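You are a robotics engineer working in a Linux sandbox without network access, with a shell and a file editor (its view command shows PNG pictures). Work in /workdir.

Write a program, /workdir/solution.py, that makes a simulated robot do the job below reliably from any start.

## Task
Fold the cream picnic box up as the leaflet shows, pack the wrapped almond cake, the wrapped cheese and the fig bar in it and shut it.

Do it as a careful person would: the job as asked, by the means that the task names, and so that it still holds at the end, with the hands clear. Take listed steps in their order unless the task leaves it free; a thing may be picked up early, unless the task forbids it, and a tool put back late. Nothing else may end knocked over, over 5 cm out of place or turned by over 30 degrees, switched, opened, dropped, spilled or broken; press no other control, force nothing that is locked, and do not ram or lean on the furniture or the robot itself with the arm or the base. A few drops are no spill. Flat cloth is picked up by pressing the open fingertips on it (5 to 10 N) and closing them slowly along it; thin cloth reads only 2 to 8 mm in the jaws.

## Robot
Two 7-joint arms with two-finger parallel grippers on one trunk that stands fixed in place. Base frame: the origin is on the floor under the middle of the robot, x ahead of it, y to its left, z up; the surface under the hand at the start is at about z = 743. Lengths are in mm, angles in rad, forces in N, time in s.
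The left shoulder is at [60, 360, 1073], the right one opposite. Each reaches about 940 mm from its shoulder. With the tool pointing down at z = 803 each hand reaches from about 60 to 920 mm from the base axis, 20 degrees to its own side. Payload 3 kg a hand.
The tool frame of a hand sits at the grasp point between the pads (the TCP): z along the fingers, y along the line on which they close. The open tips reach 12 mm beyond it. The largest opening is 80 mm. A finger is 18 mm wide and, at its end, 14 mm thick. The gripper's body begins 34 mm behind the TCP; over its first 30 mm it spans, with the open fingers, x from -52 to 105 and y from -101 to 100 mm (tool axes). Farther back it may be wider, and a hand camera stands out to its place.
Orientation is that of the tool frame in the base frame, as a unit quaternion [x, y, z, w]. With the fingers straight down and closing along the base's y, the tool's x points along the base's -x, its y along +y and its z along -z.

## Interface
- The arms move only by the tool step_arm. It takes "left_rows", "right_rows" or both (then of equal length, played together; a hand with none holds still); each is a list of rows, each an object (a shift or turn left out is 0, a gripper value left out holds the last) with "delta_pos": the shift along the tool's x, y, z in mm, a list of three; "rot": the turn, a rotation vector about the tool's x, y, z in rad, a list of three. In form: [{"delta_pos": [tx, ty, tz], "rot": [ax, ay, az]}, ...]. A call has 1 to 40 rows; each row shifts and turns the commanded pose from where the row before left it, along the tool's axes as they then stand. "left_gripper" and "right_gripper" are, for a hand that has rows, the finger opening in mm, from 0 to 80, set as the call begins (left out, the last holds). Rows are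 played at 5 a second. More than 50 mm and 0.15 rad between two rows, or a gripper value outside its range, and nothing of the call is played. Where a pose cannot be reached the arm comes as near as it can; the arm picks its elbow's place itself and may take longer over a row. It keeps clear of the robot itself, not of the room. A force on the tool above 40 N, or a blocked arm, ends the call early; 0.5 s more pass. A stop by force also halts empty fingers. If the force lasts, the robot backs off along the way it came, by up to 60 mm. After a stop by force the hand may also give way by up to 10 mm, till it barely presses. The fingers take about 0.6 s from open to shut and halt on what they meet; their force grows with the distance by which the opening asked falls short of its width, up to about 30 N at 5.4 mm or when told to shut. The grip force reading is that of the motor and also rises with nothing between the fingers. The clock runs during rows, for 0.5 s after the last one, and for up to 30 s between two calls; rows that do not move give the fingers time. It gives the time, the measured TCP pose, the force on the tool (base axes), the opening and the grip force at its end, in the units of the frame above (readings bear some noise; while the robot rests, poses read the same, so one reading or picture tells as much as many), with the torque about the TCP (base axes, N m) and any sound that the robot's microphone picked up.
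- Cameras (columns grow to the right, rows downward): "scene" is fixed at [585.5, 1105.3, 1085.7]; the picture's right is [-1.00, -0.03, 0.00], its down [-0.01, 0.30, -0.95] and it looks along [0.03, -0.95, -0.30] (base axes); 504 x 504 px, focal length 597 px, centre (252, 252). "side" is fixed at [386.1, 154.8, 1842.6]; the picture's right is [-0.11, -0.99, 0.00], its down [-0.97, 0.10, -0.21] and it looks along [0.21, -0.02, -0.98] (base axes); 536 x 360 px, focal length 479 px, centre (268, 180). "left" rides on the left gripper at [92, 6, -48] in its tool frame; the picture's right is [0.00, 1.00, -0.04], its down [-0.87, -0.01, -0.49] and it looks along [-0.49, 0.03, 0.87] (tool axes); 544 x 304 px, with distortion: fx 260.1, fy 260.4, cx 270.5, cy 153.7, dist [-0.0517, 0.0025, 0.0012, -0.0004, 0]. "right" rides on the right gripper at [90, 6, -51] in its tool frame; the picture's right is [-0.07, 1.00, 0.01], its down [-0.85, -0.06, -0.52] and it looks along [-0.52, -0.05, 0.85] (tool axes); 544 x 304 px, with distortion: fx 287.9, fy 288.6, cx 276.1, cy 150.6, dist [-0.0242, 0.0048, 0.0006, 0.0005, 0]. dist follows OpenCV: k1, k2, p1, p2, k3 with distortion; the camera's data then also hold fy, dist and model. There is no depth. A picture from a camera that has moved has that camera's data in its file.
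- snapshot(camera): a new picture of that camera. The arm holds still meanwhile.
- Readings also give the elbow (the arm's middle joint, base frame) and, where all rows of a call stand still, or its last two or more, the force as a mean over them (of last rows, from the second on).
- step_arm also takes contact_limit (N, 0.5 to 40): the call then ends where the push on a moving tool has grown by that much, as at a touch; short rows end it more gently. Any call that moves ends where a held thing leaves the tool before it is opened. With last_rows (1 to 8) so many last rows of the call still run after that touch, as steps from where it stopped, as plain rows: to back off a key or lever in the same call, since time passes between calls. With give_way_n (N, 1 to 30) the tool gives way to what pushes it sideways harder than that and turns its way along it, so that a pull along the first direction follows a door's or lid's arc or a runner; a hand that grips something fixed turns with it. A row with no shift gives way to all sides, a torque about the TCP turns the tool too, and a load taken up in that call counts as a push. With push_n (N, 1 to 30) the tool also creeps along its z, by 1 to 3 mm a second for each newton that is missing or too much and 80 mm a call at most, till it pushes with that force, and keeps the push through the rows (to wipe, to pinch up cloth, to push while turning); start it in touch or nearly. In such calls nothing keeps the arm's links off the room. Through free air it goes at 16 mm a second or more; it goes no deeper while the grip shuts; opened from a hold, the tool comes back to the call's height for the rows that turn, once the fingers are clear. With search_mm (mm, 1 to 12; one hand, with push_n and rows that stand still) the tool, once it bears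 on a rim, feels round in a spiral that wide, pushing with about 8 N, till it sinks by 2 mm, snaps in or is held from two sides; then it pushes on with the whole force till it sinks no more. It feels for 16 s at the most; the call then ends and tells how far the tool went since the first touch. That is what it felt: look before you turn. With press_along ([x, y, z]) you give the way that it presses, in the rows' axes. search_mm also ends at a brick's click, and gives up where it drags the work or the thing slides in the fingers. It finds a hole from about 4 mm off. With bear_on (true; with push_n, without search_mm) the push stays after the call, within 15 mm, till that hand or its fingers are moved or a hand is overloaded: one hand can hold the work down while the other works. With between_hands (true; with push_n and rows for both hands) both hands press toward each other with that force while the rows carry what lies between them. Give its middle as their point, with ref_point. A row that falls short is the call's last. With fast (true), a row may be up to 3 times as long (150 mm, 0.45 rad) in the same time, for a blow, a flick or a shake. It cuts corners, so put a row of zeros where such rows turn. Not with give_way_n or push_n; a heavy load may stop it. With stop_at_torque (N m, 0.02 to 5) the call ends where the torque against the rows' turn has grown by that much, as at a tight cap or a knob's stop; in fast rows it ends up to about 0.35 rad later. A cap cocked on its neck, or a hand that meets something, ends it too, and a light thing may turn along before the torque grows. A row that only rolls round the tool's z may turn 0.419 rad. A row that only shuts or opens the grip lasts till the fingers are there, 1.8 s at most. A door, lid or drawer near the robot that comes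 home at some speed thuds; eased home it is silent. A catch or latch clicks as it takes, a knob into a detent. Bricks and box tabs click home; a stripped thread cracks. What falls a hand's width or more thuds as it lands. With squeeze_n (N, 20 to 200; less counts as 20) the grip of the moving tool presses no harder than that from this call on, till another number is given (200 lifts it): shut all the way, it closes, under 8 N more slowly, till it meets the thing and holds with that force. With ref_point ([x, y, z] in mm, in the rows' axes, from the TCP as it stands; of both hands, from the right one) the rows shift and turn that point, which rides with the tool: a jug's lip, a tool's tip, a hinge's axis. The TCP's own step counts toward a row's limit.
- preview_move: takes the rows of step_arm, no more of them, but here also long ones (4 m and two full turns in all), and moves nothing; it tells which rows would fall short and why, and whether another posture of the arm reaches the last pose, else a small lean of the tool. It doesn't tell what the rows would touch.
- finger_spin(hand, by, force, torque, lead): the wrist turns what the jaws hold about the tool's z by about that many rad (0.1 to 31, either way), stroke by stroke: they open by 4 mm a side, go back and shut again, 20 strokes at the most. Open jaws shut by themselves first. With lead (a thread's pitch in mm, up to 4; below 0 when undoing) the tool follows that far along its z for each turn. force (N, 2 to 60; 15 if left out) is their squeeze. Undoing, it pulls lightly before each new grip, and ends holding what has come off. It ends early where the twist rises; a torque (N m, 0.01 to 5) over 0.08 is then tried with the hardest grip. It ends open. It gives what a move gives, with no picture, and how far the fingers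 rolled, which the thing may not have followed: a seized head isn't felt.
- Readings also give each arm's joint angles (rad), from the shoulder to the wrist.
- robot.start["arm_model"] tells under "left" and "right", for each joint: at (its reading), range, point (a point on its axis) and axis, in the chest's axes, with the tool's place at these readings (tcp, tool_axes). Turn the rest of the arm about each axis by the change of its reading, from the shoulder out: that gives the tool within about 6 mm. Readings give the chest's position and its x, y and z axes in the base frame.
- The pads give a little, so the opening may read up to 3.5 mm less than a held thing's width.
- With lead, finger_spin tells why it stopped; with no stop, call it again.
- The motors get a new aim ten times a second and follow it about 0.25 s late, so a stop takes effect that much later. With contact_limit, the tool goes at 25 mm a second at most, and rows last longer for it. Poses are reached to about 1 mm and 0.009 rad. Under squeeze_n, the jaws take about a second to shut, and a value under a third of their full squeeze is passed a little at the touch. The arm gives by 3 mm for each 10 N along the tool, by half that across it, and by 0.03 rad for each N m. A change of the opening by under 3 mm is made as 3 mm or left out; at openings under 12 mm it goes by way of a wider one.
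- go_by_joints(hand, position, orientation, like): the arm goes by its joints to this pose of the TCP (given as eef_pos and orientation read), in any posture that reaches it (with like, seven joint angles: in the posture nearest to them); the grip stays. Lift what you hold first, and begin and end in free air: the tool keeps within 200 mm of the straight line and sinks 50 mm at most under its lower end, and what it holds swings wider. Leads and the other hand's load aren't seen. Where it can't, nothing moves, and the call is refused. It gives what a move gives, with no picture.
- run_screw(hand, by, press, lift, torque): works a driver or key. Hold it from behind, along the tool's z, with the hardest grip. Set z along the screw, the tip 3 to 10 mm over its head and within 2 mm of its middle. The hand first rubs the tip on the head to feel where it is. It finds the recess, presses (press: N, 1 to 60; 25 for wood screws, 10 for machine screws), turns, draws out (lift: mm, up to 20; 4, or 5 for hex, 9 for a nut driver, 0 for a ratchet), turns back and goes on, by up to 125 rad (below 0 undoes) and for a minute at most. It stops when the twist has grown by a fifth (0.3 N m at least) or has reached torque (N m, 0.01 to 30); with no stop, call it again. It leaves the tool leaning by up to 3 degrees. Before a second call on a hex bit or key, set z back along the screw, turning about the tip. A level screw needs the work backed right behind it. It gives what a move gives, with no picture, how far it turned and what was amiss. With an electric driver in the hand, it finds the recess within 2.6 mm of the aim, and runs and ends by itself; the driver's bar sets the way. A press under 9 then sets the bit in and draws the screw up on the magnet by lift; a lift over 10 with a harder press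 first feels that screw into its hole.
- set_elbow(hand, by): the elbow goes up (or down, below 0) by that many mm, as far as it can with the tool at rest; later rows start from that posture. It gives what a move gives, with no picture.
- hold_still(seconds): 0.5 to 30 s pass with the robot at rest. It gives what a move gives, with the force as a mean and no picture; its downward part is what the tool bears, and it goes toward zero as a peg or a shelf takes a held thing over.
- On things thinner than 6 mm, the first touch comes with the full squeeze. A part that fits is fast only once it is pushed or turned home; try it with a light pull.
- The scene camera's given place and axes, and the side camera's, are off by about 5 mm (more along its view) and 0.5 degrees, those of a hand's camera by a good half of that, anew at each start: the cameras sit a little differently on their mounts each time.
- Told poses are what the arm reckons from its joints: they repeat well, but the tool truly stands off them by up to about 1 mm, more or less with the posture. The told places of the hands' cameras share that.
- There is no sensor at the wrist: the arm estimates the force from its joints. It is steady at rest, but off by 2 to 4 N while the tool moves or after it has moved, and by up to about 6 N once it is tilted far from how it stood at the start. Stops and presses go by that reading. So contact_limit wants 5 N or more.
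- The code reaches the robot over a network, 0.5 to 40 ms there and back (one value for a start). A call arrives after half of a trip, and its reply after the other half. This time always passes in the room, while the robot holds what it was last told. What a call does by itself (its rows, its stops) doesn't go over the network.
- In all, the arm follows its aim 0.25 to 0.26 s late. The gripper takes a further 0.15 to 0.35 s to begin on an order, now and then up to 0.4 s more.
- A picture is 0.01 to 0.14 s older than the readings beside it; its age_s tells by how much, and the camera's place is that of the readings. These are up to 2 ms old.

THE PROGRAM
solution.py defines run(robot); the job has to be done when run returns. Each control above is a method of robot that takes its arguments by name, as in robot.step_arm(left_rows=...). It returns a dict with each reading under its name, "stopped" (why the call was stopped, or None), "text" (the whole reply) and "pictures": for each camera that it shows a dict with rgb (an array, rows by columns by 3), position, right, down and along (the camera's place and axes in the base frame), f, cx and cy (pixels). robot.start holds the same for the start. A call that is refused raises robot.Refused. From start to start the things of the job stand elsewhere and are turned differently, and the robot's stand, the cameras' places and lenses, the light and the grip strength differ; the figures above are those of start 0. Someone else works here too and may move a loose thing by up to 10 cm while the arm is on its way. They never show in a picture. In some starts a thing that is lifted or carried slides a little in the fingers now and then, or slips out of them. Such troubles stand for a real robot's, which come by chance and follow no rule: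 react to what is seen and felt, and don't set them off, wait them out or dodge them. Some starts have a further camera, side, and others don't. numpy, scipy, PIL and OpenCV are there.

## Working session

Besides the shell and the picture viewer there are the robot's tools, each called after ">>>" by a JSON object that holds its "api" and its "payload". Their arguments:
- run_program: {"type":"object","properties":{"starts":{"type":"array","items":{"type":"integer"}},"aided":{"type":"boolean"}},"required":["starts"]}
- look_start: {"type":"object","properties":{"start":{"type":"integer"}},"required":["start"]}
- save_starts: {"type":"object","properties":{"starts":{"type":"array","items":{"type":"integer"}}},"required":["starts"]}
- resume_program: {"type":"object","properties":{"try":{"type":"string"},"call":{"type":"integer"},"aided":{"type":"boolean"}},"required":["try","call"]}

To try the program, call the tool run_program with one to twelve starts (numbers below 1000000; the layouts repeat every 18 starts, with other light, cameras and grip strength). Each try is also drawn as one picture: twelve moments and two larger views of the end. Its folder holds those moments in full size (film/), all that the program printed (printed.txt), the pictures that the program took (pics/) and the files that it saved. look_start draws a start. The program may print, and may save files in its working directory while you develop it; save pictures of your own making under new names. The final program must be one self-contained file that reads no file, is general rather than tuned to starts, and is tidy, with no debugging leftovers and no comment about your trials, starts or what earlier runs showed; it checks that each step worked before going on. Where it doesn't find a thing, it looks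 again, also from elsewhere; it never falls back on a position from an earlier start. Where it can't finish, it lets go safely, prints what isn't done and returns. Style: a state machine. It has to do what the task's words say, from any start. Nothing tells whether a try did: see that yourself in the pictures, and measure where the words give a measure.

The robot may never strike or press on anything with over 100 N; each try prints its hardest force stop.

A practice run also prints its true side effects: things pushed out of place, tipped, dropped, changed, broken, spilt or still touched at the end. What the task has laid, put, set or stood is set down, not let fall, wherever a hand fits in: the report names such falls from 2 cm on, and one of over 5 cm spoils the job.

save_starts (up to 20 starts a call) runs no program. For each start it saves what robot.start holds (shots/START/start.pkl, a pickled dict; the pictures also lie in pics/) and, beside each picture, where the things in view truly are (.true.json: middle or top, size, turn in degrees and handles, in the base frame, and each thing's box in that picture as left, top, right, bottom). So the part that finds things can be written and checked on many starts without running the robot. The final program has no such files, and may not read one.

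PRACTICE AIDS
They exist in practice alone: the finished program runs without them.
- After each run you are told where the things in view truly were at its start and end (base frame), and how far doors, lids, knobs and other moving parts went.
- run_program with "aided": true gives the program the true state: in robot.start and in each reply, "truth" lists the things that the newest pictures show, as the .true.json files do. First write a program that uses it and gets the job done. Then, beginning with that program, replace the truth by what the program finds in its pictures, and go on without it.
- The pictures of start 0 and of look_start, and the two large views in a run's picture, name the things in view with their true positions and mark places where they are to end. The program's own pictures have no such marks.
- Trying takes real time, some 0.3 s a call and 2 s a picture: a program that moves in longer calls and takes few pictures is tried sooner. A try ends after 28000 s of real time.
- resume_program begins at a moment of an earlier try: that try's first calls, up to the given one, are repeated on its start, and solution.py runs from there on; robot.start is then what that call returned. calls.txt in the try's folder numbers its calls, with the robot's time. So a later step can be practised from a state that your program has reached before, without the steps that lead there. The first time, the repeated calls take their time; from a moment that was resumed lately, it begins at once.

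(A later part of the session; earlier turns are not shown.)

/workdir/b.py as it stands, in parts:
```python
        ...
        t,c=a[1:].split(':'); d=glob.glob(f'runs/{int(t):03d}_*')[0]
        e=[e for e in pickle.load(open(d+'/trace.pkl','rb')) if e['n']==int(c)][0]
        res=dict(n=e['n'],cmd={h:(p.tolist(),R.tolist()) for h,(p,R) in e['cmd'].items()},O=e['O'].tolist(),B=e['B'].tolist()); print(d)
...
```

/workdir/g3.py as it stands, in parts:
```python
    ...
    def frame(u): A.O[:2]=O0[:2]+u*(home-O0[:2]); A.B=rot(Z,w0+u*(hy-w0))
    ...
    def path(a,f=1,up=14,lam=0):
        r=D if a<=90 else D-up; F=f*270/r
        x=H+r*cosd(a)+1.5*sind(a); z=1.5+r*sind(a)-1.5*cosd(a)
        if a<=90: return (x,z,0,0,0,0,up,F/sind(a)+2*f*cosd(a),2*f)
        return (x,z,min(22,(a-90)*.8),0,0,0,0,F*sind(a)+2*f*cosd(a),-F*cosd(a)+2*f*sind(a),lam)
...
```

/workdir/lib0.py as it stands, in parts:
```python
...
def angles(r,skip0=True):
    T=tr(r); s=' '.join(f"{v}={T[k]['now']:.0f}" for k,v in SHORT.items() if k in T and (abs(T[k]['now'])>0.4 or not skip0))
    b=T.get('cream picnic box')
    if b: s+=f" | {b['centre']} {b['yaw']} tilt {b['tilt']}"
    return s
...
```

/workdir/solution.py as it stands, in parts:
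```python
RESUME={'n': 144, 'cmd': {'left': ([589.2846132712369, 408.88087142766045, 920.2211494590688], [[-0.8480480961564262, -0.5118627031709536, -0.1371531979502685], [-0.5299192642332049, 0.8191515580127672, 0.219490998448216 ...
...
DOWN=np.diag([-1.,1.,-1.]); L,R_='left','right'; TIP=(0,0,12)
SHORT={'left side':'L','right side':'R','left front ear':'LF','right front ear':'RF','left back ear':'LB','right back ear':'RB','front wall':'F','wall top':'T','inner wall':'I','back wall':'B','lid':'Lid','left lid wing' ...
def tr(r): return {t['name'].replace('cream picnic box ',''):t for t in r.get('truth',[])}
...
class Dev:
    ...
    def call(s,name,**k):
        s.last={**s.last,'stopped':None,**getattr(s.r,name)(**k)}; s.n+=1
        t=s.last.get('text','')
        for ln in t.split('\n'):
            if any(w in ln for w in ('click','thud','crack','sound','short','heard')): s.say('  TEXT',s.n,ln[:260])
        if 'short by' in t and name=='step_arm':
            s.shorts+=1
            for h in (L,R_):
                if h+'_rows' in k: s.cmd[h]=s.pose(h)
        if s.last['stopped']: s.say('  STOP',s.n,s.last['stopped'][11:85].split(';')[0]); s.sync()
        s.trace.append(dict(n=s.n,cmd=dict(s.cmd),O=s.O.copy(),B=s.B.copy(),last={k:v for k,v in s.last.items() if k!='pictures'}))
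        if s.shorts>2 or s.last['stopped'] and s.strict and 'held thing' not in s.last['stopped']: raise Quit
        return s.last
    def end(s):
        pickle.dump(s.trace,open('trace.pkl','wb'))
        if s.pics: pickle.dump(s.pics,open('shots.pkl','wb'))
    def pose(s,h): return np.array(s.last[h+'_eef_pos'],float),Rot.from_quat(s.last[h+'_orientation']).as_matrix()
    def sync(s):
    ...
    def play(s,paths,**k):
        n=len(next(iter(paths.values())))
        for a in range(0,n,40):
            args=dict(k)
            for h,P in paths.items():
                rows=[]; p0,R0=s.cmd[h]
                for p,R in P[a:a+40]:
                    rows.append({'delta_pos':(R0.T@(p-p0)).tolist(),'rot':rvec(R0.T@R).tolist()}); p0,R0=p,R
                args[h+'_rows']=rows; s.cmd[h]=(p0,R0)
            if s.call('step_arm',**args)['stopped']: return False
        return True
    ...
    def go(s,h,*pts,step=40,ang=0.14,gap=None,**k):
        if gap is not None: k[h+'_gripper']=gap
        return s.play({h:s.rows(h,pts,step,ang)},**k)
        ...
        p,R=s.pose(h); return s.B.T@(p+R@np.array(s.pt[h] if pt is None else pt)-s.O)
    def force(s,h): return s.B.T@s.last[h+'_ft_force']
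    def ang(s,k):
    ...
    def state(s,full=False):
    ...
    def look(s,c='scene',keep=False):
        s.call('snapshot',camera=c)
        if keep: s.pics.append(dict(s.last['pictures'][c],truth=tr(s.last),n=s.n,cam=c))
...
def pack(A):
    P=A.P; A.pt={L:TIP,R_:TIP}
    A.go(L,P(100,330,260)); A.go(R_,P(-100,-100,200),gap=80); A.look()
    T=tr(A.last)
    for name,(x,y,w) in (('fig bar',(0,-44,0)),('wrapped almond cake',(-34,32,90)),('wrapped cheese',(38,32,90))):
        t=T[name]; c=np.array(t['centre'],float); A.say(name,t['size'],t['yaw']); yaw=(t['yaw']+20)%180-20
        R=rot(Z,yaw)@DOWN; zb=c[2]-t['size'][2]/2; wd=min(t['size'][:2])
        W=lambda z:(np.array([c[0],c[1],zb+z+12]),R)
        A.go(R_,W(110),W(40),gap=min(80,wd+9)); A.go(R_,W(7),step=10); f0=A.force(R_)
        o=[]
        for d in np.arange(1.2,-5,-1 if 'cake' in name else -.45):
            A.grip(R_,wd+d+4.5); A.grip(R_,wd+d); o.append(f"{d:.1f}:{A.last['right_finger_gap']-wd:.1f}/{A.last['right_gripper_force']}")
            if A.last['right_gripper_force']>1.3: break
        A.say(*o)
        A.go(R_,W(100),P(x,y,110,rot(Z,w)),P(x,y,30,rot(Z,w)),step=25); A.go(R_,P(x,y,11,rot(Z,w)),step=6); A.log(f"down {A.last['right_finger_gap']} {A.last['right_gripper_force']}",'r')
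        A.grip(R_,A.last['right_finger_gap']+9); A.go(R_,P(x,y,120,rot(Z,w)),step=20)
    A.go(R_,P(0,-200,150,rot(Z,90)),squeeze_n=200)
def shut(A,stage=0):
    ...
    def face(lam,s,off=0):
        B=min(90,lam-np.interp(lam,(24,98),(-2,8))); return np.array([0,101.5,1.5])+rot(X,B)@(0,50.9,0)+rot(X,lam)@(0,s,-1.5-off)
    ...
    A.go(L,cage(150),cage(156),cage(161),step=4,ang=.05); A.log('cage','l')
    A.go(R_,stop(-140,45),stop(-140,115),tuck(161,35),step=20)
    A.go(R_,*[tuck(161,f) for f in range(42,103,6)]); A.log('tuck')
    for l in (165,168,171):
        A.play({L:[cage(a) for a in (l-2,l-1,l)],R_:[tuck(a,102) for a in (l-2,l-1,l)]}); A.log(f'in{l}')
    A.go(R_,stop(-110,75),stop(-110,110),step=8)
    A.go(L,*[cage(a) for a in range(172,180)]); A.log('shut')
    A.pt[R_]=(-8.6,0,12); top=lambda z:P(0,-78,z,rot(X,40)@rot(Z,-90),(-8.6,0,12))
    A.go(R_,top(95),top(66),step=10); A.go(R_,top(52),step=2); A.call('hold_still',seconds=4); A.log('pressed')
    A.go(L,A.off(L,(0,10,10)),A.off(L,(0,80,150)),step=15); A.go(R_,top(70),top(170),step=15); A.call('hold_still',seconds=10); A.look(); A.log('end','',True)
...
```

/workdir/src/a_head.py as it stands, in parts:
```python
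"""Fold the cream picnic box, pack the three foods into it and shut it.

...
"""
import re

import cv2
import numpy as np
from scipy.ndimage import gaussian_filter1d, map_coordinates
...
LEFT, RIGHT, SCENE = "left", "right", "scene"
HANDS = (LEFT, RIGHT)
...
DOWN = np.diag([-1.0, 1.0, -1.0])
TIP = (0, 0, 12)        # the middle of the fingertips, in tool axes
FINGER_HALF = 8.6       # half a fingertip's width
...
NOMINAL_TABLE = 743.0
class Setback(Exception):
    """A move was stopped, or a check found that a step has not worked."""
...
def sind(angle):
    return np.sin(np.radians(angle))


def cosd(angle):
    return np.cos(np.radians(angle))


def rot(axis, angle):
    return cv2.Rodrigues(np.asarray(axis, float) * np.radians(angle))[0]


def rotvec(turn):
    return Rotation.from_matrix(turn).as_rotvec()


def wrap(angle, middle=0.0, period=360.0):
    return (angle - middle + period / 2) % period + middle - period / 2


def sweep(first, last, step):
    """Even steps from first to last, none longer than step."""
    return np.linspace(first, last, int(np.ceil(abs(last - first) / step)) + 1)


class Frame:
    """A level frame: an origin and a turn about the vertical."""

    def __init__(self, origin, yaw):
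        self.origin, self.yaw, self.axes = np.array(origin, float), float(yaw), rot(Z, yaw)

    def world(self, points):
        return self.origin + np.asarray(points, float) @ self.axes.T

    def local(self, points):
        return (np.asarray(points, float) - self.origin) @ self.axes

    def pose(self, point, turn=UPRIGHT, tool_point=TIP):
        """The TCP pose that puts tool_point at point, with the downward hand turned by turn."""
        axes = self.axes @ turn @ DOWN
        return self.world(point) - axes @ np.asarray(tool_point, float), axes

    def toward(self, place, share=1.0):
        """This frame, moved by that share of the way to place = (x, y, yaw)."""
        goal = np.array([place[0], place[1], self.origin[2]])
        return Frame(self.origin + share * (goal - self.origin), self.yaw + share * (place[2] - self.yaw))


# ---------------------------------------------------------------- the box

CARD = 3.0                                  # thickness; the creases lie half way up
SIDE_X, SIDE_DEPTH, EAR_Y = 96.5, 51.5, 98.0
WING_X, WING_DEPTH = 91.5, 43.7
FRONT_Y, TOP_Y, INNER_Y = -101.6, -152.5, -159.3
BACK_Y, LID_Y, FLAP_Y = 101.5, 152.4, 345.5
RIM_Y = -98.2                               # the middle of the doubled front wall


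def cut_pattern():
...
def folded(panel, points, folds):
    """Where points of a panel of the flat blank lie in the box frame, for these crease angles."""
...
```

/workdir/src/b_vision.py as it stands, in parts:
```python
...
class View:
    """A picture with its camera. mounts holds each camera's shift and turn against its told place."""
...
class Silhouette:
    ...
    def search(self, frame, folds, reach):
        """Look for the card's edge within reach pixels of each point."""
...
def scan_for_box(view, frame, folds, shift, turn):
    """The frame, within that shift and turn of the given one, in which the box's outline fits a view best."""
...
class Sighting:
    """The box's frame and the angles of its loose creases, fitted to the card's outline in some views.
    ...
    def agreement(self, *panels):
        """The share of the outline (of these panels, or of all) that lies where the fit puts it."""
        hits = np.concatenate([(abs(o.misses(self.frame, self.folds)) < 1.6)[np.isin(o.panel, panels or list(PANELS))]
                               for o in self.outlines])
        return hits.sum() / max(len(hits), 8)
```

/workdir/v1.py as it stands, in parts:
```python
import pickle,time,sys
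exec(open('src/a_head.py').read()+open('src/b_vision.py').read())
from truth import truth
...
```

View /workdir/v/r.png

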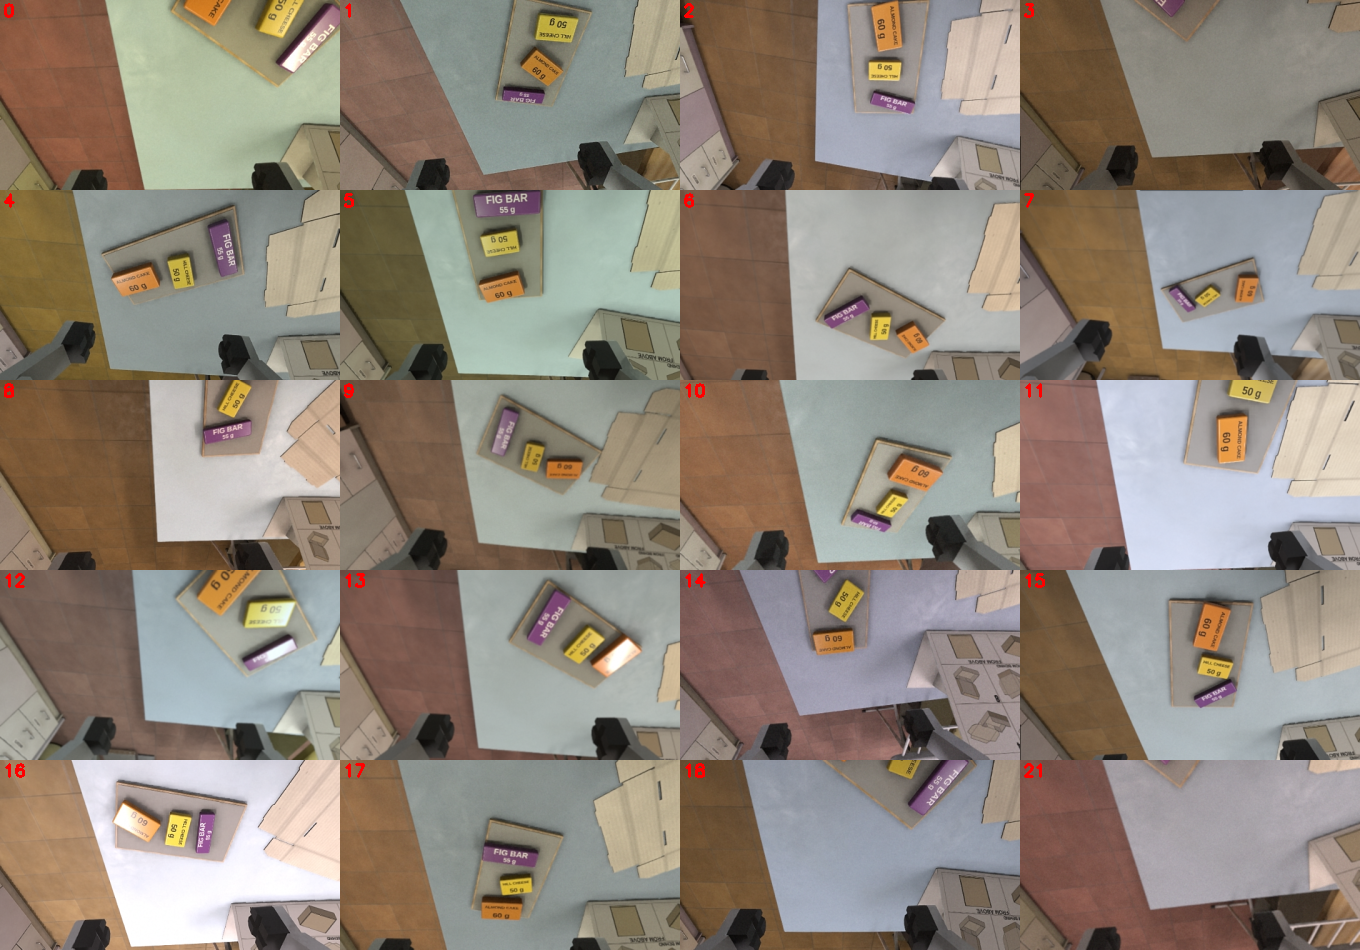

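```bash
cd /workdir && python3 - <<'E'
s=open('src/a_head.py').read()
s=s.replace('''import re

import cv2''','''import re
from collections import Counter, namedtuple

import cv2''')
old=s[s.index('class Frame:'):s.index('# ---------------------------------------------------------------- the box')]
new='''class Frame:
    """An origin, a turn about the vertical, and a pitch about the frame's own x."""

    def __init__(self, origin, yaw, pitch=0.0):
        self.origin, self.yaw, self.pitch = np.array(origin, float), float(yaw), float(pitch)
        self.axes = rot(Z, yaw) @ rot(X, pitch)

    def world(self, points):
        return self.origin + np.asarray(points, float) @ self.axes.T

    def local(self, points):
        return (np.asarray(points, float) - self.origin) @ self.axes

    def pose(self, point, turn=UPRIGHT, tool_point=TIP):
        """The TCP pose that puts tool_point at point, with the downward hand turned by turn."""
        axes = self.axes @ turn @ DOWN
        return self.world(point) - axes @ np.asarray(tool_point, float), axes

    def at(self, point):
        """This frame with its origin moved to one of its points."""
        return Frame(self.world(point), self.yaw, self.pitch)

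    def pitched(self, angle, pivot=(0, 0, 0)):
        """This frame, swung about a line along its x through pivot."""
        return Frame(self.world(pivot), self.yaw, self.pitch + angle).at(np.negative(pivot))

    def toward(self, place, share=1.0):
        """This frame, moved by that share of the way to place = (x, y, yaw)."""
        goal = np.array([place[0], place[1], self.origin[2]])
        return Frame(self.origin + share * (goal - self.origin), self.yaw + share * (place[2] - self.yaw))


'''
open('src/a_head.py','w').write(s.replace(old,new))
E
cat > src/d_arms.py <<'E'

# ---------------------------------------------------------------- the arms

class Arms:
    """The two hands, moved along lists of TCP poses (position, axes)."""
    MIDDLE_YAW = {LEFT: -65, RIGHT: 105}        # each wrist turns half a circle either way from here

    def __init__(self, robot):
        self.robot, self.reading, self.clicks = robot, dict(robot.start), 0
        self.aim = {hand: self.pose(hand) for hand in HANDS}

    def call(self, control, **arguments):
        try:
            reply = getattr(self.robot, control)(**arguments)
        except self.robot.Refused as refusal:
            raise Setback(f"the robot refused: {refusal}")
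        self.reading.update(reply)
        self.clicks += sum(line.count("click") for line in re.findall("heard:.*", reply["text"]))
        return reply

    def pose(self, hand):
        axes = Rotation.from_quat(self.reading[hand + "_orientation"]).as_matrix()
        return np.array(self.reading[hand + "_eef_pos"], float), axes

    def point(self, hand, tool_point=TIP):
        position, axes = self.pose(hand)
        return position + axes @ tool_point

    def gap(self, hand):
        return self.reading[hand + "_finger_gap"]

    def shifted(self, hand, shift):
        position, axes = self.aim[hand]
        return position + shift, axes

    def coordinates(self, hand, pose):
        """A pose as position, lean and yaw: blended in these, the wrist never winds past its stops."""
        turn = pose[1] @ DOWN
        quaternion = Rotation.from_matrix(turn).as_quat()
        yaw = wrap(2 * np.degrees(np.arctan2(*quaternion[2:])), self.MIDDLE_YAW[hand])
        return np.array([*pose[0], *np.degrees(rotvec(turn @ rot(Z, -yaw))[:2]), yaw])

    def plan(self, paths, step, turn):
        """The hands' poses row by row, at most step and turn apart."""
        rows, here = [], np.array([self.coordinates(hand, self.aim[hand]) for hand in paths])
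        for index in range(max(map(len, paths.values()))):
            there = np.array([self.coordinates(hand, path[min(index, len(path) - 1)]) for hand, path in paths.items()])
            change = there - here
            length = max(*np.linalg.norm(change[:, :3], axis=1) / step,
                         *(np.linalg.norm(change[:, 3:5], axis=1) + abs(change[:, 5])) / turn)
            for row in np.linspace(here, there, int(length) + 2)[1:]:
                rows.append({hand: (c[:3], rot((*c[3:5], 0), 1) @ rot(Z, c[5]) @ DOWN) for hand, c in zip(paths, row)})
            here = there
        return rows

    def move(self, paths, step=40, turn=8, gap=None, roughly=False, **options):
        """Play {hand: poses}. A stop is a setback, and so is a pose out of reach unless it is only wanted roughly."""
        rows = self.plan(paths, step, turn)
        if gap is not None:
            options.update({hand + "_gripper": float(gap) for hand in paths})
        while rows:
            batch = {hand + "_rows": [self.row_to(hand, row[hand]) for row in rows[:40]] for hand in paths}
            reply = self.call("step_arm", **batch, **options)
            stopped = reply.get("stopped")
            short = re.search(r"out of reach.*?row (\d+).*?short by ([\d.]+) mm and ([\d.]+) rad", reply["text"])
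            played = 40
            if stopped or short:
                self.aim.update({hand: self.pose(hand) for hand in (HANDS if stopped else paths)})
            if stopped:
                if "held thing left" not in stopped:
                    raise Setback(stopped)
                played = int(re.search(r"row (\d+)", stopped)[1])
            elif short:
                if not roughly and (float(short[2]) > 8 or float(short[3]) > 0.06):
                    raise Setback(short[0])
                played = int(short[1])
            rows = rows[max(played, 1):]

    def row_to(self, hand, pose):
        position, axes = self.aim[hand]
        self.aim[hand] = pose
        return {"delta_pos": ((pose[0] - position) @ axes).tolist(), "rot": rotvec(axes.T @ pose[1]).tolist()}

    def go(self, hand, *poses, **options):
        self.move({hand: poses}, **options)

    def grip(self, hand, gap):
        self.go(hand, self.aim[hand], gap=gap)

    def withdraw(self, hand, back, up=0):
        """Draw the hand back along its fingers, then raise it."""
        away = -back * self.aim[hand][1][:, 2]
        self.go(hand, self.shifted(hand, away), self.shifted(hand, away + up * Z), step=20, roughly=True)

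    def wait(self, seconds):
        self.call("hold_still", seconds=seconds)


Stance = namedtuple("Stance", "x z lean up push bear finger swivel roll", defaults=(0,) * 7)


class Squeeze:
    """Both open hands, mirrored, with the flanks of their fingers on the outer edges of two opposite panels.

    A stance places the contact at (x, z), up above the fingertips, on the finger at that y (0: on both). The hand
    leans outward, swivels about the vertical and rolls about x. It pushes inward and bears down with the given
    forces by aiming past the contact as far as the arm gives."""
    SIGN = {LEFT: 1, RIGHT: -1}

    def __init__(self, arms, frame, crease, depth, give, table_level):
        self.arms, self.frame, self.crease, self.depth, self.table_level = arms, frame, crease, depth, table_level
        self.give = np.array([[give, 0, 0.12], [0, 0, 0], [0.13, 0, 0.45]])
        self.edge = crease + depth - 0.5

    def pose(self, hand, stance, frame=None):
        s = self.SIGN[hand]
        point = (s * stance.x, stance.finger, stance.z + self.table_level[hand])
        turn = rot(Z, s * stance.swivel) @ rot(Y, s * stance.lean) @ rot(X, stance.roll)
        contact = (s * FINGER_HALF, stance.finger, TIP[2] - stance.up)
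        return (frame or self.frame).pose(point - self.give @ (s * stance.push, 0, stance.bear), turn, contact)

    def go(self, *stances, **options):
        self.arms.move({hand: [self.pose(hand, stance) for stance in stances] for hand in HANDS}, **options)

    def carry(self, stance, frames):
        self.arms.move({hand: [self.pose(hand, stance, frame) for frame in frames] for hand in HANDS}, step=10, turn=2.5)
        self.frame = frames[-1]

    def contact(self, hand, up=0):
        return self.frame.local(self.arms.point(hand, (self.SIGN[hand] * FINGER_HALF, 0, TIP[2] - up)))

    def span(self, up=0):
        return self.contact(LEFT, up)[0] - self.contact(RIGHT, up)[0]

    def outside(self, angle, reach):
        """(x, z) on the outer face of a panel folded by angle, that far from its crease."""
        return (self.crease + reach * cosd(angle) + CARD / 2 * sind(angle),
                CARD / 2 + reach * sind(angle) - CARD / 2 * cosd(angle))

    def buckling(self, angle, lean, moment, most):
        """The stance that pushes a panel's edge toward its crease hard enough to bend it."""
        x, z = self.outside(angle, self.depth)
        return Stance(x, z, min(lean, 0), 12, min(most, moment / (z - CARD / 2) + 5 * cosd(angle)), 5 * sind(angle))

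    def pushing(self, angle, up, moment, share=1.0):
        """The stance that pushes a steep panel over: by its edge, and past upright with the tips on its face."""
        if angle <= 90:
            push = moment / self.depth / sind(angle) + 2 * cosd(angle)
            return Stance(*self.outside(angle, self.depth), 0, up, share * push, share * 2)
        force = moment / (self.depth - up)
        return Stance(*self.outside(angle, self.depth - up), min(20, 0.8 * (angle - 90)), 0,
                      share * (force * sind(angle) + 2 * cosd(angle)), share * (2 * sind(angle) - force * cosd(angle)))

    def overfold(self, top, end, up, moment):
        """Push both panels over to top, let the creases set, and ease back to end."""
        self.go(*[self.pushing(a, up, moment) for a in sweep(66, top, 4)])
        self.arms.wait(4)
        self.go(*[self.pushing(a, up, moment, max(0, 1 - (top - a) / 35)) for a in sweep(top, end, 8)])

E
cat > src/e_job.py <<'E'

# ---------------------------------------------------------------- the job

TRAY_PLACE = (530, 250, 5)      # (x, y, yaw) at which both arms reach all round the tray
LID_PLACE = (575, 150, 32)      # the same for the lid
SIDES = ("near side", "far side")
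WINGS = ("near wing", "far wing")
RIM_TURN = rot(Z, 180)          # the right hand across the front wall, its camera away from the robot


def require(condition, complaint):
    if not condition:
        raise Setback(complaint)


class Job:
    """The state machine: each state is a method that checks its own result and names the next state."""

    def __init__(self, robot):
        self.arms = Arms(robot)
        self.mounts = {camera: np.zeros(6) for camera in (*HANDS, SCENE)}
        self.lens = {}
        for hand in HANDS:
            picture, (position, axes) = robot.start["pictures"][hand], self.arms.pose(hand)
            self.lens[hand] = (picture["position"] - position) @ axes, picture["along"] @ axes
        self.table_level = {hand: 0.0 for hand in HANDS}
        self.box, self.folds, self.blank_views = None, {}, []
        self.state = "find_blank"

    def run(self):
        while self.state != "done":
            self.state = getattr(self, self.state)()

    # ---- looking

    def view(self, camera):
        return View(camera, self.arms.call("snapshot", camera=camera)["pictures"][camera], self.mounts)

    def viewpoint(self, hand, target, yaw, distance, slant=35):
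        """The pose in which a hand's camera looks at target from that distance, slant off the vertical."""
        place, along = self.lens[hand]
        axes = rot(Z, yaw) @ rot(Y, np.degrees(np.arccos(along[2])) - slant) @ DOWN
        return target - axes @ (place + distance * along), axes

    def survey(self, left, right, slant=43):
        """Pictures of the box from all cameras; each hand looks at (a point of the box, from that yaw)."""
        self.arms.move({hand: [self.viewpoint(hand, self.box.world(point), yaw, 330, slant)]
                        for hand, (point, yaw) in zip(HANDS, (left, right))}, gap=80, roughly=True)
        return [self.view(camera) for camera in self.mounts]

    def sight(self, views, loose=(), **options):
        sighting = Sighting(views, self.box, self.folds, loose, **options)
        require(sighting.agreement() > 0.5, "the box does not look as expected")
        self.box, self.folds = sighting.frame, sighting.folds
        return sighting

    def inspect_tray(self, *loose):
        return self.sight(self.survey(((0, 60, 0), self.box.yaw - 90), ((0, -60, 0), self.box.yaw + 90)), loose)

    def inspect_lid(self, *loose):
        return self.sight(self.survey(((0, 220, 60), self.box.yaw - 130), ((0, 60, 30), self.box.yaw + 70)), loose)

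    # ---- the flat blank

    def find_blank(self):
        scene = self.view(SCENE)
        self.box = scan_for_box(scene, Frame((570, 190, NOMINAL_TABLE), 0), {}, 240, 88)
        self.sight([scene])
        views = self.survey(((0, 110, 0), -90), ((0, -20, 0), 90))
        views += self.survey(((0, 200, 0), -15), ((0, -90, 0), 15), slant=30)
        self.sight(views, table_doubt=10, reaches=(30, 12, 6, 3))
        self.blank_views = views
        return "fold_sides"

    def touch_table(self, squeeze, stance):
        """Lower both hands until they stop following, and take that as the table's height."""
        heights, levels = {hand: stance.z for hand in HANDS}, {}
        while heights:
            require(min(heights.values()) > -12, "the table is not where it seemed")
            before = {hand: squeeze.contact(hand)[2] for hand in heights}
            heights = {hand: z - 1.5 for hand, z in heights.items()}
            self.arms.move({hand: [squeeze.pose(hand, stance._replace(z=z))] for hand, z in heights.items()})
            for hand in list(heights):
                if before[hand] - squeeze.contact(hand)[2] < 0.6:
                    levels[hand] = squeeze.contact(hand)[2]
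                    del heights[hand]
        mean = np.mean(list(levels.values()))
        self.table_level.update({hand: level - mean for hand, level in levels.items()})
        squeeze.frame = self.box = self.box.at((0, 0, mean))
        self.sight(self.blank_views, table_doubt=0.1, reaches=(6, 3))

    def fold_sides(self):
        squeeze = Squeeze(self.arms, self.box, SIDE_X, SIDE_DEPTH, 0.527, self.table_level)
        edge = squeeze.edge
        beside = Stance(edge + 6, 4, -2.5)
        self.arms.go(LEFT, squeeze.pose(LEFT, Stance(edge, 170)), squeeze.pose(LEFT, beside._replace(z=60)))
        self.arms.go(RIGHT, squeeze.pose(RIGHT, Stance(edge + 30, 130)), squeeze.pose(RIGHT, beside._replace(z=60)))
        squeeze.go(beside._replace(z=15), step=15)
        self.probe("hover", [self.view(camera) for camera in self.mounts])
        squeeze.go(beside, step=5)
        self.touch_table(squeeze, beside)
        squeeze.go(beside._replace(z=1.5), step=1.5)
        squeeze.frame = self.box
        held = Stance(edge, 6, -2.5, push=6)
        squeeze.go(beside._replace(z=0.5), Stance(edge + 0.5, 0.5, -2.5), held._replace(z=0.9), held, step=1.5)
        squeeze.carry(held, [self.box.toward(TRAY_PLACE, share) for share in sweep(0, 1, 0.1)])
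        self.box = squeeze.frame
        self.probe("carried", [self.view(SCENE)])
        # The edges walk up the fingers: the blank hangs on one finger of each hand while the other takes hold deeper.
        squeeze.go(Stance(edge, 6, -2.5, push=7, finger=42, swivel=3),
                   Stance(edge, 28, -2.5, push=7, finger=42, swivel=3, roll=15),
                   Stance(edge, 28, -2.5, push=7, finger=42, roll=15),
                   Stance(edge, 20, -2.5, up=14, push=8, finger=-42, swivel=-3, roll=15),
                   Stance(edge, 28, -2.5, up=14, push=8, finger=-42, swivel=-3, roll=-7),
                   Stance(edge, 28, -2.5, up=14, push=8, finger=-42, roll=-7),
                   Stance(edge, 20, -8, up=12, push=9), step=4, turn=2.3)
        squeeze.go(Stance(edge, 16, -8, up=12, push=16), squeeze.buckling(18, -8, 270, 24), step=1.5)
        squeeze.go(*[squeeze.buckling(a, (a - 44) / 3, min(330, 15 * a), 24) for a in sweep(20, 62, 3)])
        squeeze.overfold(130, 62, 13, 300)
        squeeze.go(Stance(135, 35), Stance(140, 130))
        self.folds.update(dict.fromkeys(SIDES, 76))
        self.inspect_tray(*SIDES)
        return "fold_back_ears"

    # ---- the tray

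    def side_grip(self, sign, y, tilt, reach=27, lift=0, lean=10):
        """The pose that pinches the far (sign 1) or the near side wall, the camera over the tray."""
        wall = rot(Y, sign * lean)
        point = (sign * SIDE_X, y, CARD / 2 + lift) + wall @ (0, 0, reach)
        return self.box.pose(point, wall @ rot(X, -tilt) @ rot(Z, -90 * sign))

    def pinch(self, hand, approach, grip, gap=40):
        self.arms.go(hand, approach, gap=gap)
        self.arms.go(hand, grip, step=15)
        self.arms.grip(hand, 0)
        require(self.holds_card(hand), f"the {hand} hand has missed the card")

    def holds_card(self, hand):
        return 0.8 < self.arms.gap(hand) < 14

    def fold_ear(self, hand, sign, end, top):
        """Sweep an ear inward past square with the shut fingers, and let its crease set."""
        def behind(angle, height=30):
            x, y = 15 * cosd(angle) - 36 * sind(angle), 36 * cosd(angle) + 15 * sind(angle)
            return self.box.pose((sign * (SIDE_X + 6.5 + x), end * (EAR_Y + y), height), rot(X, -10 * end) @ rot(Z, -90 * end))

        self.arms.go(hand, behind(-25, 90), gap=0)
        self.arms.go(hand, *[behind(a) for a in sweep(-25, top, 8)], step=20)
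        self.arms.wait(4)
        self.arms.go(hand, *[behind(a) for a in sweep(top, 50, 18)], behind(50, 100), step=20)

    def fold_back_ears(self):
        self.pinch(RIGHT, self.side_grip(-1, -60, -10, 110), self.side_grip(-1, -60, -10))
        self.fold_ear(LEFT, 1, 1, 165)
        self.fold_ear(LEFT, -1, 1, 157)
        self.arms.grip(RIGHT, 40)
        self.arms.withdraw(RIGHT, 40, 60)
        self.folds.update({"near back ear": 93, "far back ear": 93})
        self.inspect_tray(*SIDES)
        return "fold_front_ears"

    def far_grip(self, **changes):
        return self.side_grip(1, 60, 15, **changes)

    def fold_front_ears(self):
        self.pinch(LEFT, self.far_grip(reach=110), self.far_grip())
        self.fold_ear(RIGHT, -1, -1, 125)
        self.fold_ear(RIGHT, 1, -1, 125)
        self.folds.update({"near front ear": 70, "far front ear": 70})
        self.inspect_front(*SIDES)
        return "raise_front"

    def inspect_front(self, *loose):
        """Look at the front of the tray while the left hand holds it."""
        views = []
        for yaw in (90, 20):
            self.arms.go(RIGHT, self.viewpoint(RIGHT, self.box.world((-20, -110, 30)), self.box.yaw + yaw, 290, 40),
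                         gap=80, roughly=True)
            views.append(self.view(RIGHT))
        return self.sight(views + [self.view(SCENE)], loose)

    def raise_front(self):
        def pad(y, z):
            return self.box.pose((55, y, z), rot(X, 25), (0, -22, -4))

        def under(angle, reach):
            return pad(*folded("front", (0, FRONT_Y - reach, 0), {"front": angle})[1:])

        self.arms.go(RIGHT, pad(-226, 100), gap=44)
        self.arms.go(LEFT, self.far_grip(lift=32), step=6)
        self.arms.go(RIGHT, pad(-226, 26), step=12)
        self.arms.go(RIGHT, pad(-211, 26), step=5)
        self.arms.move({LEFT: [self.far_grip(lift=lift) for lift in np.linspace(32, 0, 8)],
                        RIGHT: [under(a, 109) for a in np.linspace(14, 22, 8)]})
        self.arms.go(RIGHT, *[under(a, 107) for a in sweep(25, 92, 4)])
        self.arms.wait(3)
        self.arms.go(RIGHT, *[under(a, 108) for a in sweep(88, 46, 6)], pad(-190, 76), pad(-200, 130))
        self.folds.update(front=48)
        self.inspect_front("front", "top")
        return "roll_front"

    def roll_front(self):
        """Push the front wall up and roll it over, one finger keeping the near side wall upright."""
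        def straddle(x, y, z, tilt):
            return self.box.pose((x + 80 * sind(40) * cosd(tilt), y, z), rot(Z, 40) @ rot(X, -tilt), (-FINGER_HALF, -40, 12))

        def rising(angle):
            return straddle(-128, -110 - 109 * cosd(angle), 109 * sind(angle) - 14, np.interp(angle, (50, 80), (20, 37)))

        def rolling(angle):
            reach = np.interp(angle, (50, 95), (43, 55))
            _, y, z = folded("top", (0, TOP_Y - reach, 0), {"front": 90, "top": angle})
            return straddle(-99.3, y, z, max(2, np.degrees(np.arcsin((z - 46) / 80))))

        self.arms.move({LEFT: [self.far_grip(lean=1)],
                        RIGHT: [straddle(-128, -205, 150, 20), straddle(-128, -205, 66, 20)]}, step=25)
        self.arms.go(RIGHT, *[rising(a) for a in sweep(50, 90, 5)], straddle(-128, -106, 95, 37))
        self.arms.go(RIGHT, straddle(-99, -104, 95, 37), step=5)
        self.arms.go(RIGHT, *[rolling(a) for a in sweep(6, 102, 6)])

        position, axes = self.arms.aim[RIGHT]
        x, y, z = self.box.local(position + axes @ (0, -46.5, 12))

        def pinning(yaw, gap=80):
            return self.box.pose((x, y, z), rot(Z, yaw), (0, -gap / 2 - 6.5, 12))

        def astride(y, z, tilt):
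            return self.box.pose((x, y, z), rot(X, tilt) @ RIM_TURN)

        self.arms.go(RIGHT, *[pinning(yaw) for yaw in sweep(47, 180, 7.5)])
        for gap in np.linspace(80, y + 98, 7)[1:]:
            self.arms.go(RIGHT, pinning(180, gap), gap=gap)
        self.arms.go(RIGHT, astride(y / 2 - 57.5, 32, -6), step=3)
        self.arms.go(RIGHT, astride(-94, 24, -10), gap=30)
        self.arms.go(RIGHT, astride(-96, 17, -12), step=3)
        self.arms.go(RIGHT, *[astride(-99, 17, -12)] * 3, gap=0)
        self.arms.go(RIGHT, astride(-98, 17.5, -8), astride(-97.5, 18.5, 0), turn=1.2)
        self.arms.wait(3)
        self.arms.grip(RIGHT, 50)
        self.arms.go(RIGHT, astride(RIM_Y, 90, 0), step=10)
        self.folds.update({"front": 90, "top": 81, "inner": 98, "near front ear": 90, "far front ear": 90},
                          **dict.fromkeys(SIDES, 89))
        self.inspect_front()
        return "lock_front"

    def rim_grip(self, frame, height=20):
        return frame.pose((0, RIM_Y, height), RIM_TURN)

    def lock_front(self):
        """Press the rolled wall down with the palm until its tabs click into the floor."""
        self.arms.go(RIGHT, self.rim_grip(self.box, 90), gap=30)
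        self.arms.go(RIGHT, self.rim_grip(self.box, 14), step=12)
        self.arms.go(RIGHT, self.rim_grip(self.box, 3), step=1.5)
        self.arms.go(RIGHT, self.rim_grip(self.box), step=5)
        require(self.arms.clicks >= 2, "the front wall's tabs have not clicked")
        return "fold_back"

    # ---- the lid

    def flap_grip(self, frame, back, lid, flap, reach=18):
        """The pose that pinches the lid's flap from its free edge, for these crease angles."""
        point = folded("flap", (0, FLAP_Y + reach, CARD / 2), {"back": back, "lid": lid, "flap": flap})
        return frame.pose(point, rot(X, back + lid + flap - 90))

    def fold_back(self):
        """Tip the tray so that the flap can be pinched, then fold the back wall and the flap by it."""
        def tipped(frame, share):
            return frame.at((0, 0, 15 * np.sqrt(share))).pitched(17 * share, (0, FRONT_Y, 0))

        def flap(*angles, **options):
            return self.flap_grip(self.box, *angles, **options)

        self.arms.grip(RIGHT, 0)
        self.arms.grip(LEFT, 40)
        self.arms.withdraw(LEFT, 40, 90)
        start, self.box = self.box, self.box.toward(LID_PLACE)
        raised = tipped(self.box, 1)
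        self.arms.go(LEFT, self.box.pose((0, 330, 260), rot(X, -45)), self.flap_grip(raised, -2.7, -2, 0, 110), gap=80)
        self.arms.go(RIGHT, *[self.rim_grip(tipped(start.toward(LID_PLACE, s), s)) for s in sweep(0, 1, 0.07) ** 2])
        self.probe("tipped", [self.view(SCENE), self.view(LEFT)])
        self.pinch(LEFT, self.arms.aim[LEFT], self.flap_grip(raised, -2.7, -2, 0), gap=80)
        shares = sweep(1, 0, 0.07) ** 2
        self.arms.move({LEFT: [self.flap_grip(tipped(self.box, s), 15 - 15 * s, 10 - 10 * s, 0, 19 - s) for s in shares],
                        RIGHT: [self.rim_grip(tipped(self.box, s)) for s in shares]})
        self.arms.go(LEFT, *[flap(a, 15, -5, reach=19) for a in sweep(18, 86, 4)])
        self.arms.wait(3)
        self.arms.go(LEFT, *[flap(a, 10, 0) for a in sweep(85, 45, 5)], *[flap(45, 10, a) for a in sweep(5, 105, 5)])
        self.arms.wait(3)
        self.arms.go(LEFT, *[flap(45, 10, a) for a in sweep(100, 55, 5)], *[flap(a, -2, 54) for a in sweep(51, 27, 3)])
        self.arms.grip(LEFT, 60)
        self.arms.go(LEFT, flap(27, -2, 54, reach=100), step=15)
        self.arms.grip(RIGHT, 60)
        self.arms.withdraw(RIGHT, 110)
        self.folds.update(back=26, lid=-2, flap=54)
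        self.inspect_lid("back", "lid", "flap")
        return "fold_wings"

    def fold_wings(self):
        middle = 254
        squeeze = Squeeze(self.arms, self.box.at((0, middle, 0)), WING_X, WING_DEPTH, 0.38, self.table_level)
        edge = squeeze.edge
        # Swivelled, the raised finger of each hand presses the lid flat while the other comes down beside the wing.
        over = Stance(edge + 6, 18, -2.5, up=12, finger=-31, swivel=15, roll=20)
        for hand in HANDS:
            self.arms.go(hand, squeeze.pose(hand, over._replace(z=150, lean=0)), gap=60)
        squeeze.go(over._replace(z=80, lean=0), step=25)
        squeeze.go(over, step=6)
        squeeze.go(over._replace(x=edge, push=5), step=2)
        squeeze.go(over._replace(x=edge, push=5, swivel=0),
                   Stance(edge, 14, -2.5, up=12, push=5, finger=-43, swivel=-10, roll=20),
                   Stance(edge, 14, -2.5, up=12, push=5, finger=-43, swivel=-10, roll=6),
                   Stance(edge, 14, -2.5, up=12, push=6, finger=-43, roll=6),
                   Stance(edge, 16, -8, up=12, push=9, roll=2), step=4, turn=2.5)
        bent = squeeze.buckling(16, -9, 310, 22)
        squeeze.go(Stance(edge, 13, -9, up=12, push=16), bent, step=1.5)
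        squeeze.go(*[bent._replace(push=push) for push in (25, 27, 27)])
        squeeze.go(*[squeeze.buckling(a, (a - 45) / 3, 310, 27) for a in (*sweep(17, 32, 1), *sweep(35, 62, 3))])
        squeeze.overfold(150, 108, 14, 270)
        eased = squeeze.pushing(108, 14, 270, 0)
        squeeze.carry(eased, [squeeze.frame.pitched(a, (0, BACK_Y - middle, 0)) for a in sweep(0, 22, 2.4)])
        squeeze.go(Stance(125, 30, 10), Stance(140, 130), step=15)
        self.folds.update(dict.fromkeys(WINGS, 89))
        self.inspect_lid("back", "lid", "flap", *WINGS)
        return "done"


def run(robot):
    Job(robot).run()
E
cat > src/z_dev.py <<'E'


# ================= dev harness
import pickle, base64, sys, time, traceback
SHORT={'left side':'L','right side':'R','left front ear':'LF','right front ear':'RF','left back ear':'LB','right back ear':'RB','front wall':'F','wall top':'T','inner wall':'I','back wall':'B','lid':'Lid','left lid wing':'LW','right lid wing':'RW','lid flap':'Fl'}
class Quit(BaseException): pass
class Spy:
    def __init__(s,robot):
        s.r=robot; s.start=robot.start; s.Refused=robot.Refused; s.n=0; s.trace=[]; s.job=None; s.pics=[]
    def __getattr__(s,name):
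        def f(**k):
            fr=sys._getframe(1); st=[]
            while fr:
                if isinstance(fr.f_locals.get('self'),Job) and fr.f_code.co_name not in ('run','wrapped'): st.append((fr.f_code.co_name,fr.f_lineno))
                fr=fr.f_back
            if HOOK: k=HOOK(s,name,k,st) or k
            rep=getattr(s.r,name)(**k); s.n+=1
            e=dict(kind='call',n=s.n,name=name,stack=st[::-1],args={a:(len(v) if a.endswith('rows') else v) for a,v in k.items()},last={a:v for a,v in rep.items() if a!='pictures'},aim=dict(s.job.arms.aim))
            if s.job.box is not None: e['box']=(s.job.box.origin,s.job.box.yaw)
            if name=='snapshot':
                p=dict(rep['pictures'][k['camera']]); p['rgb']=cv2.imencode('.png',np.asarray(p['rgb']))[1]; e['pic']=p
            s.trace.append(e); return rep
        return f
HOOK=None
class DevJob(Job):
    def note(self,kind,**k): self.spy.trace.append(dict(kind=kind,n=self.spy.n,state=self.state,**k))
    def view(self,camera):
        v=Job.view(self,camera); v.n=self.spy.n; return v
    def probe(self,name,views): self.note('probe',name=name,views=[v.n for v in views],box=(self.box.origin,self.box.yaw),folds=dict(self.folds),mounts=dict(self.mounts))
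    def sight(self,views,loose=(),**o):
        pre=dict(views=[v.n for v in views],box0=(self.box.origin,self.box.yaw),folds0=dict(self.folds),mounts=dict(self.mounts),loose=loose,options=o)
        S=None
        try: S=Job.sight(self,views,loose,**o); return S
        finally: self.note('sight',box=(self.box.origin,self.box.yaw),folds=dict(self.folds),agree=S.agreement() if S else -1,**pre)
    def memory(self):
        d={k:v for k,v in self.__dict__.items() if k not in ('arms','spy','blank_views') and not callable(v)}
        def enc(v):
            if isinstance(v,Frame): return ('Frame',v.origin,v.yaw,v.pitch)
            if type(v).__name__=='Food': return ('Food',[enc(x) for x in v])
            if type(v) is dict: return {a:enc(b) for a,b in v.items()}
            return v
        return pickle.dumps(dict(job=enc(d),aim=self.arms.aim,clicks=self.arms.clicks,n=self.spy.n))
    def __getattribute__(self,name):
        v=object.__getattribute__(self,name)
        if name!='state' and name==object.__getattribute__(self,'__dict__').get('state') and sys._getframe(1).f_code.co_name=='run':
            self.note('state',memory=self.memory())
            if name in STOP_AT: raise Quit
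        return v
def run(robot):
    spy=Spy(robot)
    if RESUME:
        m=pickle.loads(base64.b64decode(RESUME)); job=DevJob.__new__(DevJob); job.arms=Arms(spy)
        def dec(v):
            if type(v) is tuple and len(v) and isinstance(v[0],str) and v[0]=='Frame': return Frame(*v[1:])
            if type(v) is tuple and len(v) and isinstance(v[0],str) and v[0]=='Food': return Food(*[dec(x) for x in v[1]])
            if type(v) is dict: return {a:dec(b) for a,b in v.items()}
            return v
        spy.start=dict(spy.start,pictures={h:dict(position=np.zeros(3),along=np.zeros(3)) for h in HANDS}); job=DevJob(spy)
        job.__dict__.update(dec(m['job'])); job.arms.aim=m['aim']; job.arms.clicks=m['clicks']; spy.n=m['n']
        if FORCE_STATE: job.state=FORCE_STATE
    else: job=DevJob(spy)
    job.spy=spy; spy.job=job
    import builtins
    globals()['print']=lambda *a,**k:(job.note('print',text=' '.join(map(str,a))),builtins.print(*a,**k))
    try: job.run()
    except Quit: pass
    except Exception as e: job.note('print',text='CRASH '+traceback.format_exc()[-700:] if not isinstance(e,Setback) else 'SETBACK '+str(e))
    finally: pickle.dump(spy.trace,open('trace.pkl','wb'))
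E
cat > mk.py <<'E'
"""mk.py [final] [@try[_start]:state[:k]] [stop=a,b] [as=state] [+extra.py]"""
import sys,glob,pickle,base64
A=sys.argv[1:]; src=''.join(open(f).read() for f in sorted(glob.glob('src/[a-y]_*.py')))
if 'final' not in A:
    res=None; stop=(); force=None; extra=''
    for a in A:
        if a[0]=='@':
            t,st,*k=a[1:].split(':'); t,*s=t.split('_'); d=glob.glob(f'runs/{int(t):03d}_start{s[0] if s else "*"}')[0]
            e=[e for e in pickle.load(open(d+'/trace.pkl','rb')) if e['kind']=='state' and e['state']==st][int(k[0]) if k else 0]
            res=base64.b64encode(e['memory']).decode(); print(d,'call',e['n'])
        if a.startswith('stop='): stop=tuple(a[5:].split(','))
        if a.startswith('as='): force=a[3:]
        if a[0]=='+': extra+=open(a[1:]).read()
    src+=open('src/z_dev.py').read()+f'RESUME={res!r}\nSTOP_AT={stop!r}\nFORCE_STATE={force!r}\n'+extra
compile(src,'solution.py','exec'); open('solution.py','w').write(src); print(len(src.splitlines()),'lines')
E
cat > tv.py <<'E'
"""tv.py try[_start] [from to | state]: trace viewer"""
import sys,glob,pickle,numpy as np,cv2,re
from scipy.spatial.transform import Rotation as Rot
SHORT={'left side':'L','right side':'R','left front ear':'LF','right front ear':'RF','left back ear':'LB','right back ear':'RB','front wall':'F','wall top':'T','inner wall':'I','back wall':'B','lid':'Lid','left lid wing':'LW','right lid wing':'RW','lid flap':'Fl'}
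MINE=dict(zip(['near side','far side','near front ear','far front ear','near back ear','far back ear','front','top','inner','back','lid','near wing','far wing','flap'],SHORT.values()))
FOOD={'wrapped almond cake':'cake','wrapped cheese':'cheese','fig bar':'fig'}
def dirs(a):
    t,*s=a.split('_'); return sorted(glob.glob(f'runs/{int(t):03d}_start{s[0] if s else "*"}'),key=lambda d:int(d.split('start')[1]))
def load(d):
    T=pickle.load(open(d+'/trace.pkl','rb')); W={}; last={}
    for e in T:
        if e['kind']=='call':
            last={**last,**e['last']}; e['last']=last; t={x['name'].replace('cream picnic box ',''):x for x in last.get('truth') or []}; W=dict(W)
            for k,v in SHORT.items():
                if k in t: W[v]=t[k]['now']
            for k,v in FOOD.items():
                if k in t: W[v]=t[k]
            if 'cream picnic box' in t:
                b=t['cream picnic box']; M={'left side':(-96.5,0),'right side':(96.5,0),'front wall':(0,-101.6),'back wall':(0,101.5)}
                m=np.array([(0,0)]+[v for k,v in M.items() if k in t])@[1,1j]; w=np.array([b['centre'][:2]]+[t[k]['pivot'][:2] for k in M if k in t])@[1,1j]; y=b['yaw']
                if len(m)>2: y+=np.clip((np.degrees(np.angle(np.sum((w-w.mean())*np.conj(m-m.mean()))))-y+180)%360-180,-.5,.5)
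                o=w.mean()-np.exp(1j*np.radians(y))*m.mean(); W['box']=np.array([o.real,o.imag,b['centre'][2]-1.6,y]); W['tilt']=b['tilt']
        e['W']=W
    return T
f0=lambda v:','.join(f'{x:.0f}' for x in v).replace('-0,','0,'); f1=lambda v:','.join(f'{x:.1f}' for x in v)
def events(e):
    o=[]
    for ln in e['last']['text'].split('\n'):
        if ln.startswith('heard'): o.append(ln)
        if 'out of reach' in ln: o.append('SHORT '+ln[0]+' '+re.sub(r' \(1 is at the shoulder\)','',ln[ln.index('(')+1:])[:70])
    if e['last'].get('stopped'): o.append('STOP '+e['last']['stopped'][11:90].split(';')[0].split('(the')[0])
    return o
def brief(d):
    T=load(d); o=[d[5:]]; peak=0
    for e in T:
        W=e['W']
        if e['kind']=='state':
            if peak>30: o.append(f'F{peak:.0f}')
            peak=0; o.append(f"|{e['state']}@{e['n']}")
        elif e['kind']=='call':
            o+=[f"[{e['n']} {x}]" for x in events(e)]; peak=max(peak,*[np.linalg.norm(e['last'].get(h+'_ft_force',0)) for h in ('left','right')])
        elif e['kind']=='print': o.append('<<'+e['text']+'>>')
        elif e['kind']=='sight' and 'box' in W and len(e['views'])>1 and '-q' not in sys.argv:
            err=np.r_[e['box'][0],e['box'][1]]-W['box']
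            o.append(f"({f1(err[[0,1,3]])} a{e['agree']*100:.0f}"+''.join(f" {MINE[k]}{e['folds'][k]:.0f}/{W.get(MINE[k],np.nan):.0f}" for k in e['loose'] if k in MINE)+')')
    o.append('END '+' '.join(f"{k}={W[k]:.0f}" for k in SHORT.values() if k in W and abs(W[k])>1)); print(*o)
def full(d,sel):
    T=load(d); shown={}; st=None
    for e in T:
        if e['kind']=='state': st=e['state']
        on=st in sel or (sel[0].isdigit() and int(sel[0])<=e['n']<=int(sel[1]))
        if e['kind']=='print' and on: print('<<',e['text'])
        if e['kind']!='call' or e['name']=='snapshot' or 'box' not in e: continue
        W=e['W']; B=Rot.from_euler('z',e['box'][1],degrees=True).as_matrix(); l=e['last']; o=[e['n'],f"{e['stack'][-1][0][:6]}:{e['stack'][-1][1]}"]
        for h in ('left','right'):
            F=np.array(l[h+'_ft_force'])@B
            if h+'_rows' in e['args'] or np.linalg.norm(F)>7:
                p=(np.array(l[h+'_eef_pos'])+Rot.from_quat(l[h+'_orientation']).apply((0,0,12))-e['box'][0])@B
                o.append(f"{h[0].upper()}({f0(p[:2])},{p[2]:.1f})F({f0(F)})"+(f"g{e['args'][h+'_gripper']:.1f}>{l[h+'_finger_gap']}/{l[h+'_gripper_force']}" if h+'_gripper' in e['args'] else ''))
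        now={k:f"{W[k]:.0f}".replace('-0','0') for k in SHORT.values() if k in W}
        if 'box' in W: now['box']=f0(W['box'])+f"/{W['tilt']}"
        for k in FOOD.values():
            if k in W: now[k]=f0(W[k]['centre'])+f"/{W[k]['yaw']:.0f}/{W[k]['tilt']}"
        o+=[f'{k}={v}' for k,v in now.items() if v!=shown.get(k,'0')]; shown=now
        if on: print(*o,*events(e))
if __name__=='__main__':
    A=[a for a in sys.argv[1:] if a[0]!='-']
    for d in dirs(A[0]): full(d,A[1:]) if A[1:] else brief(d)
E
python3 mk.py
```

```text
880 lines
```

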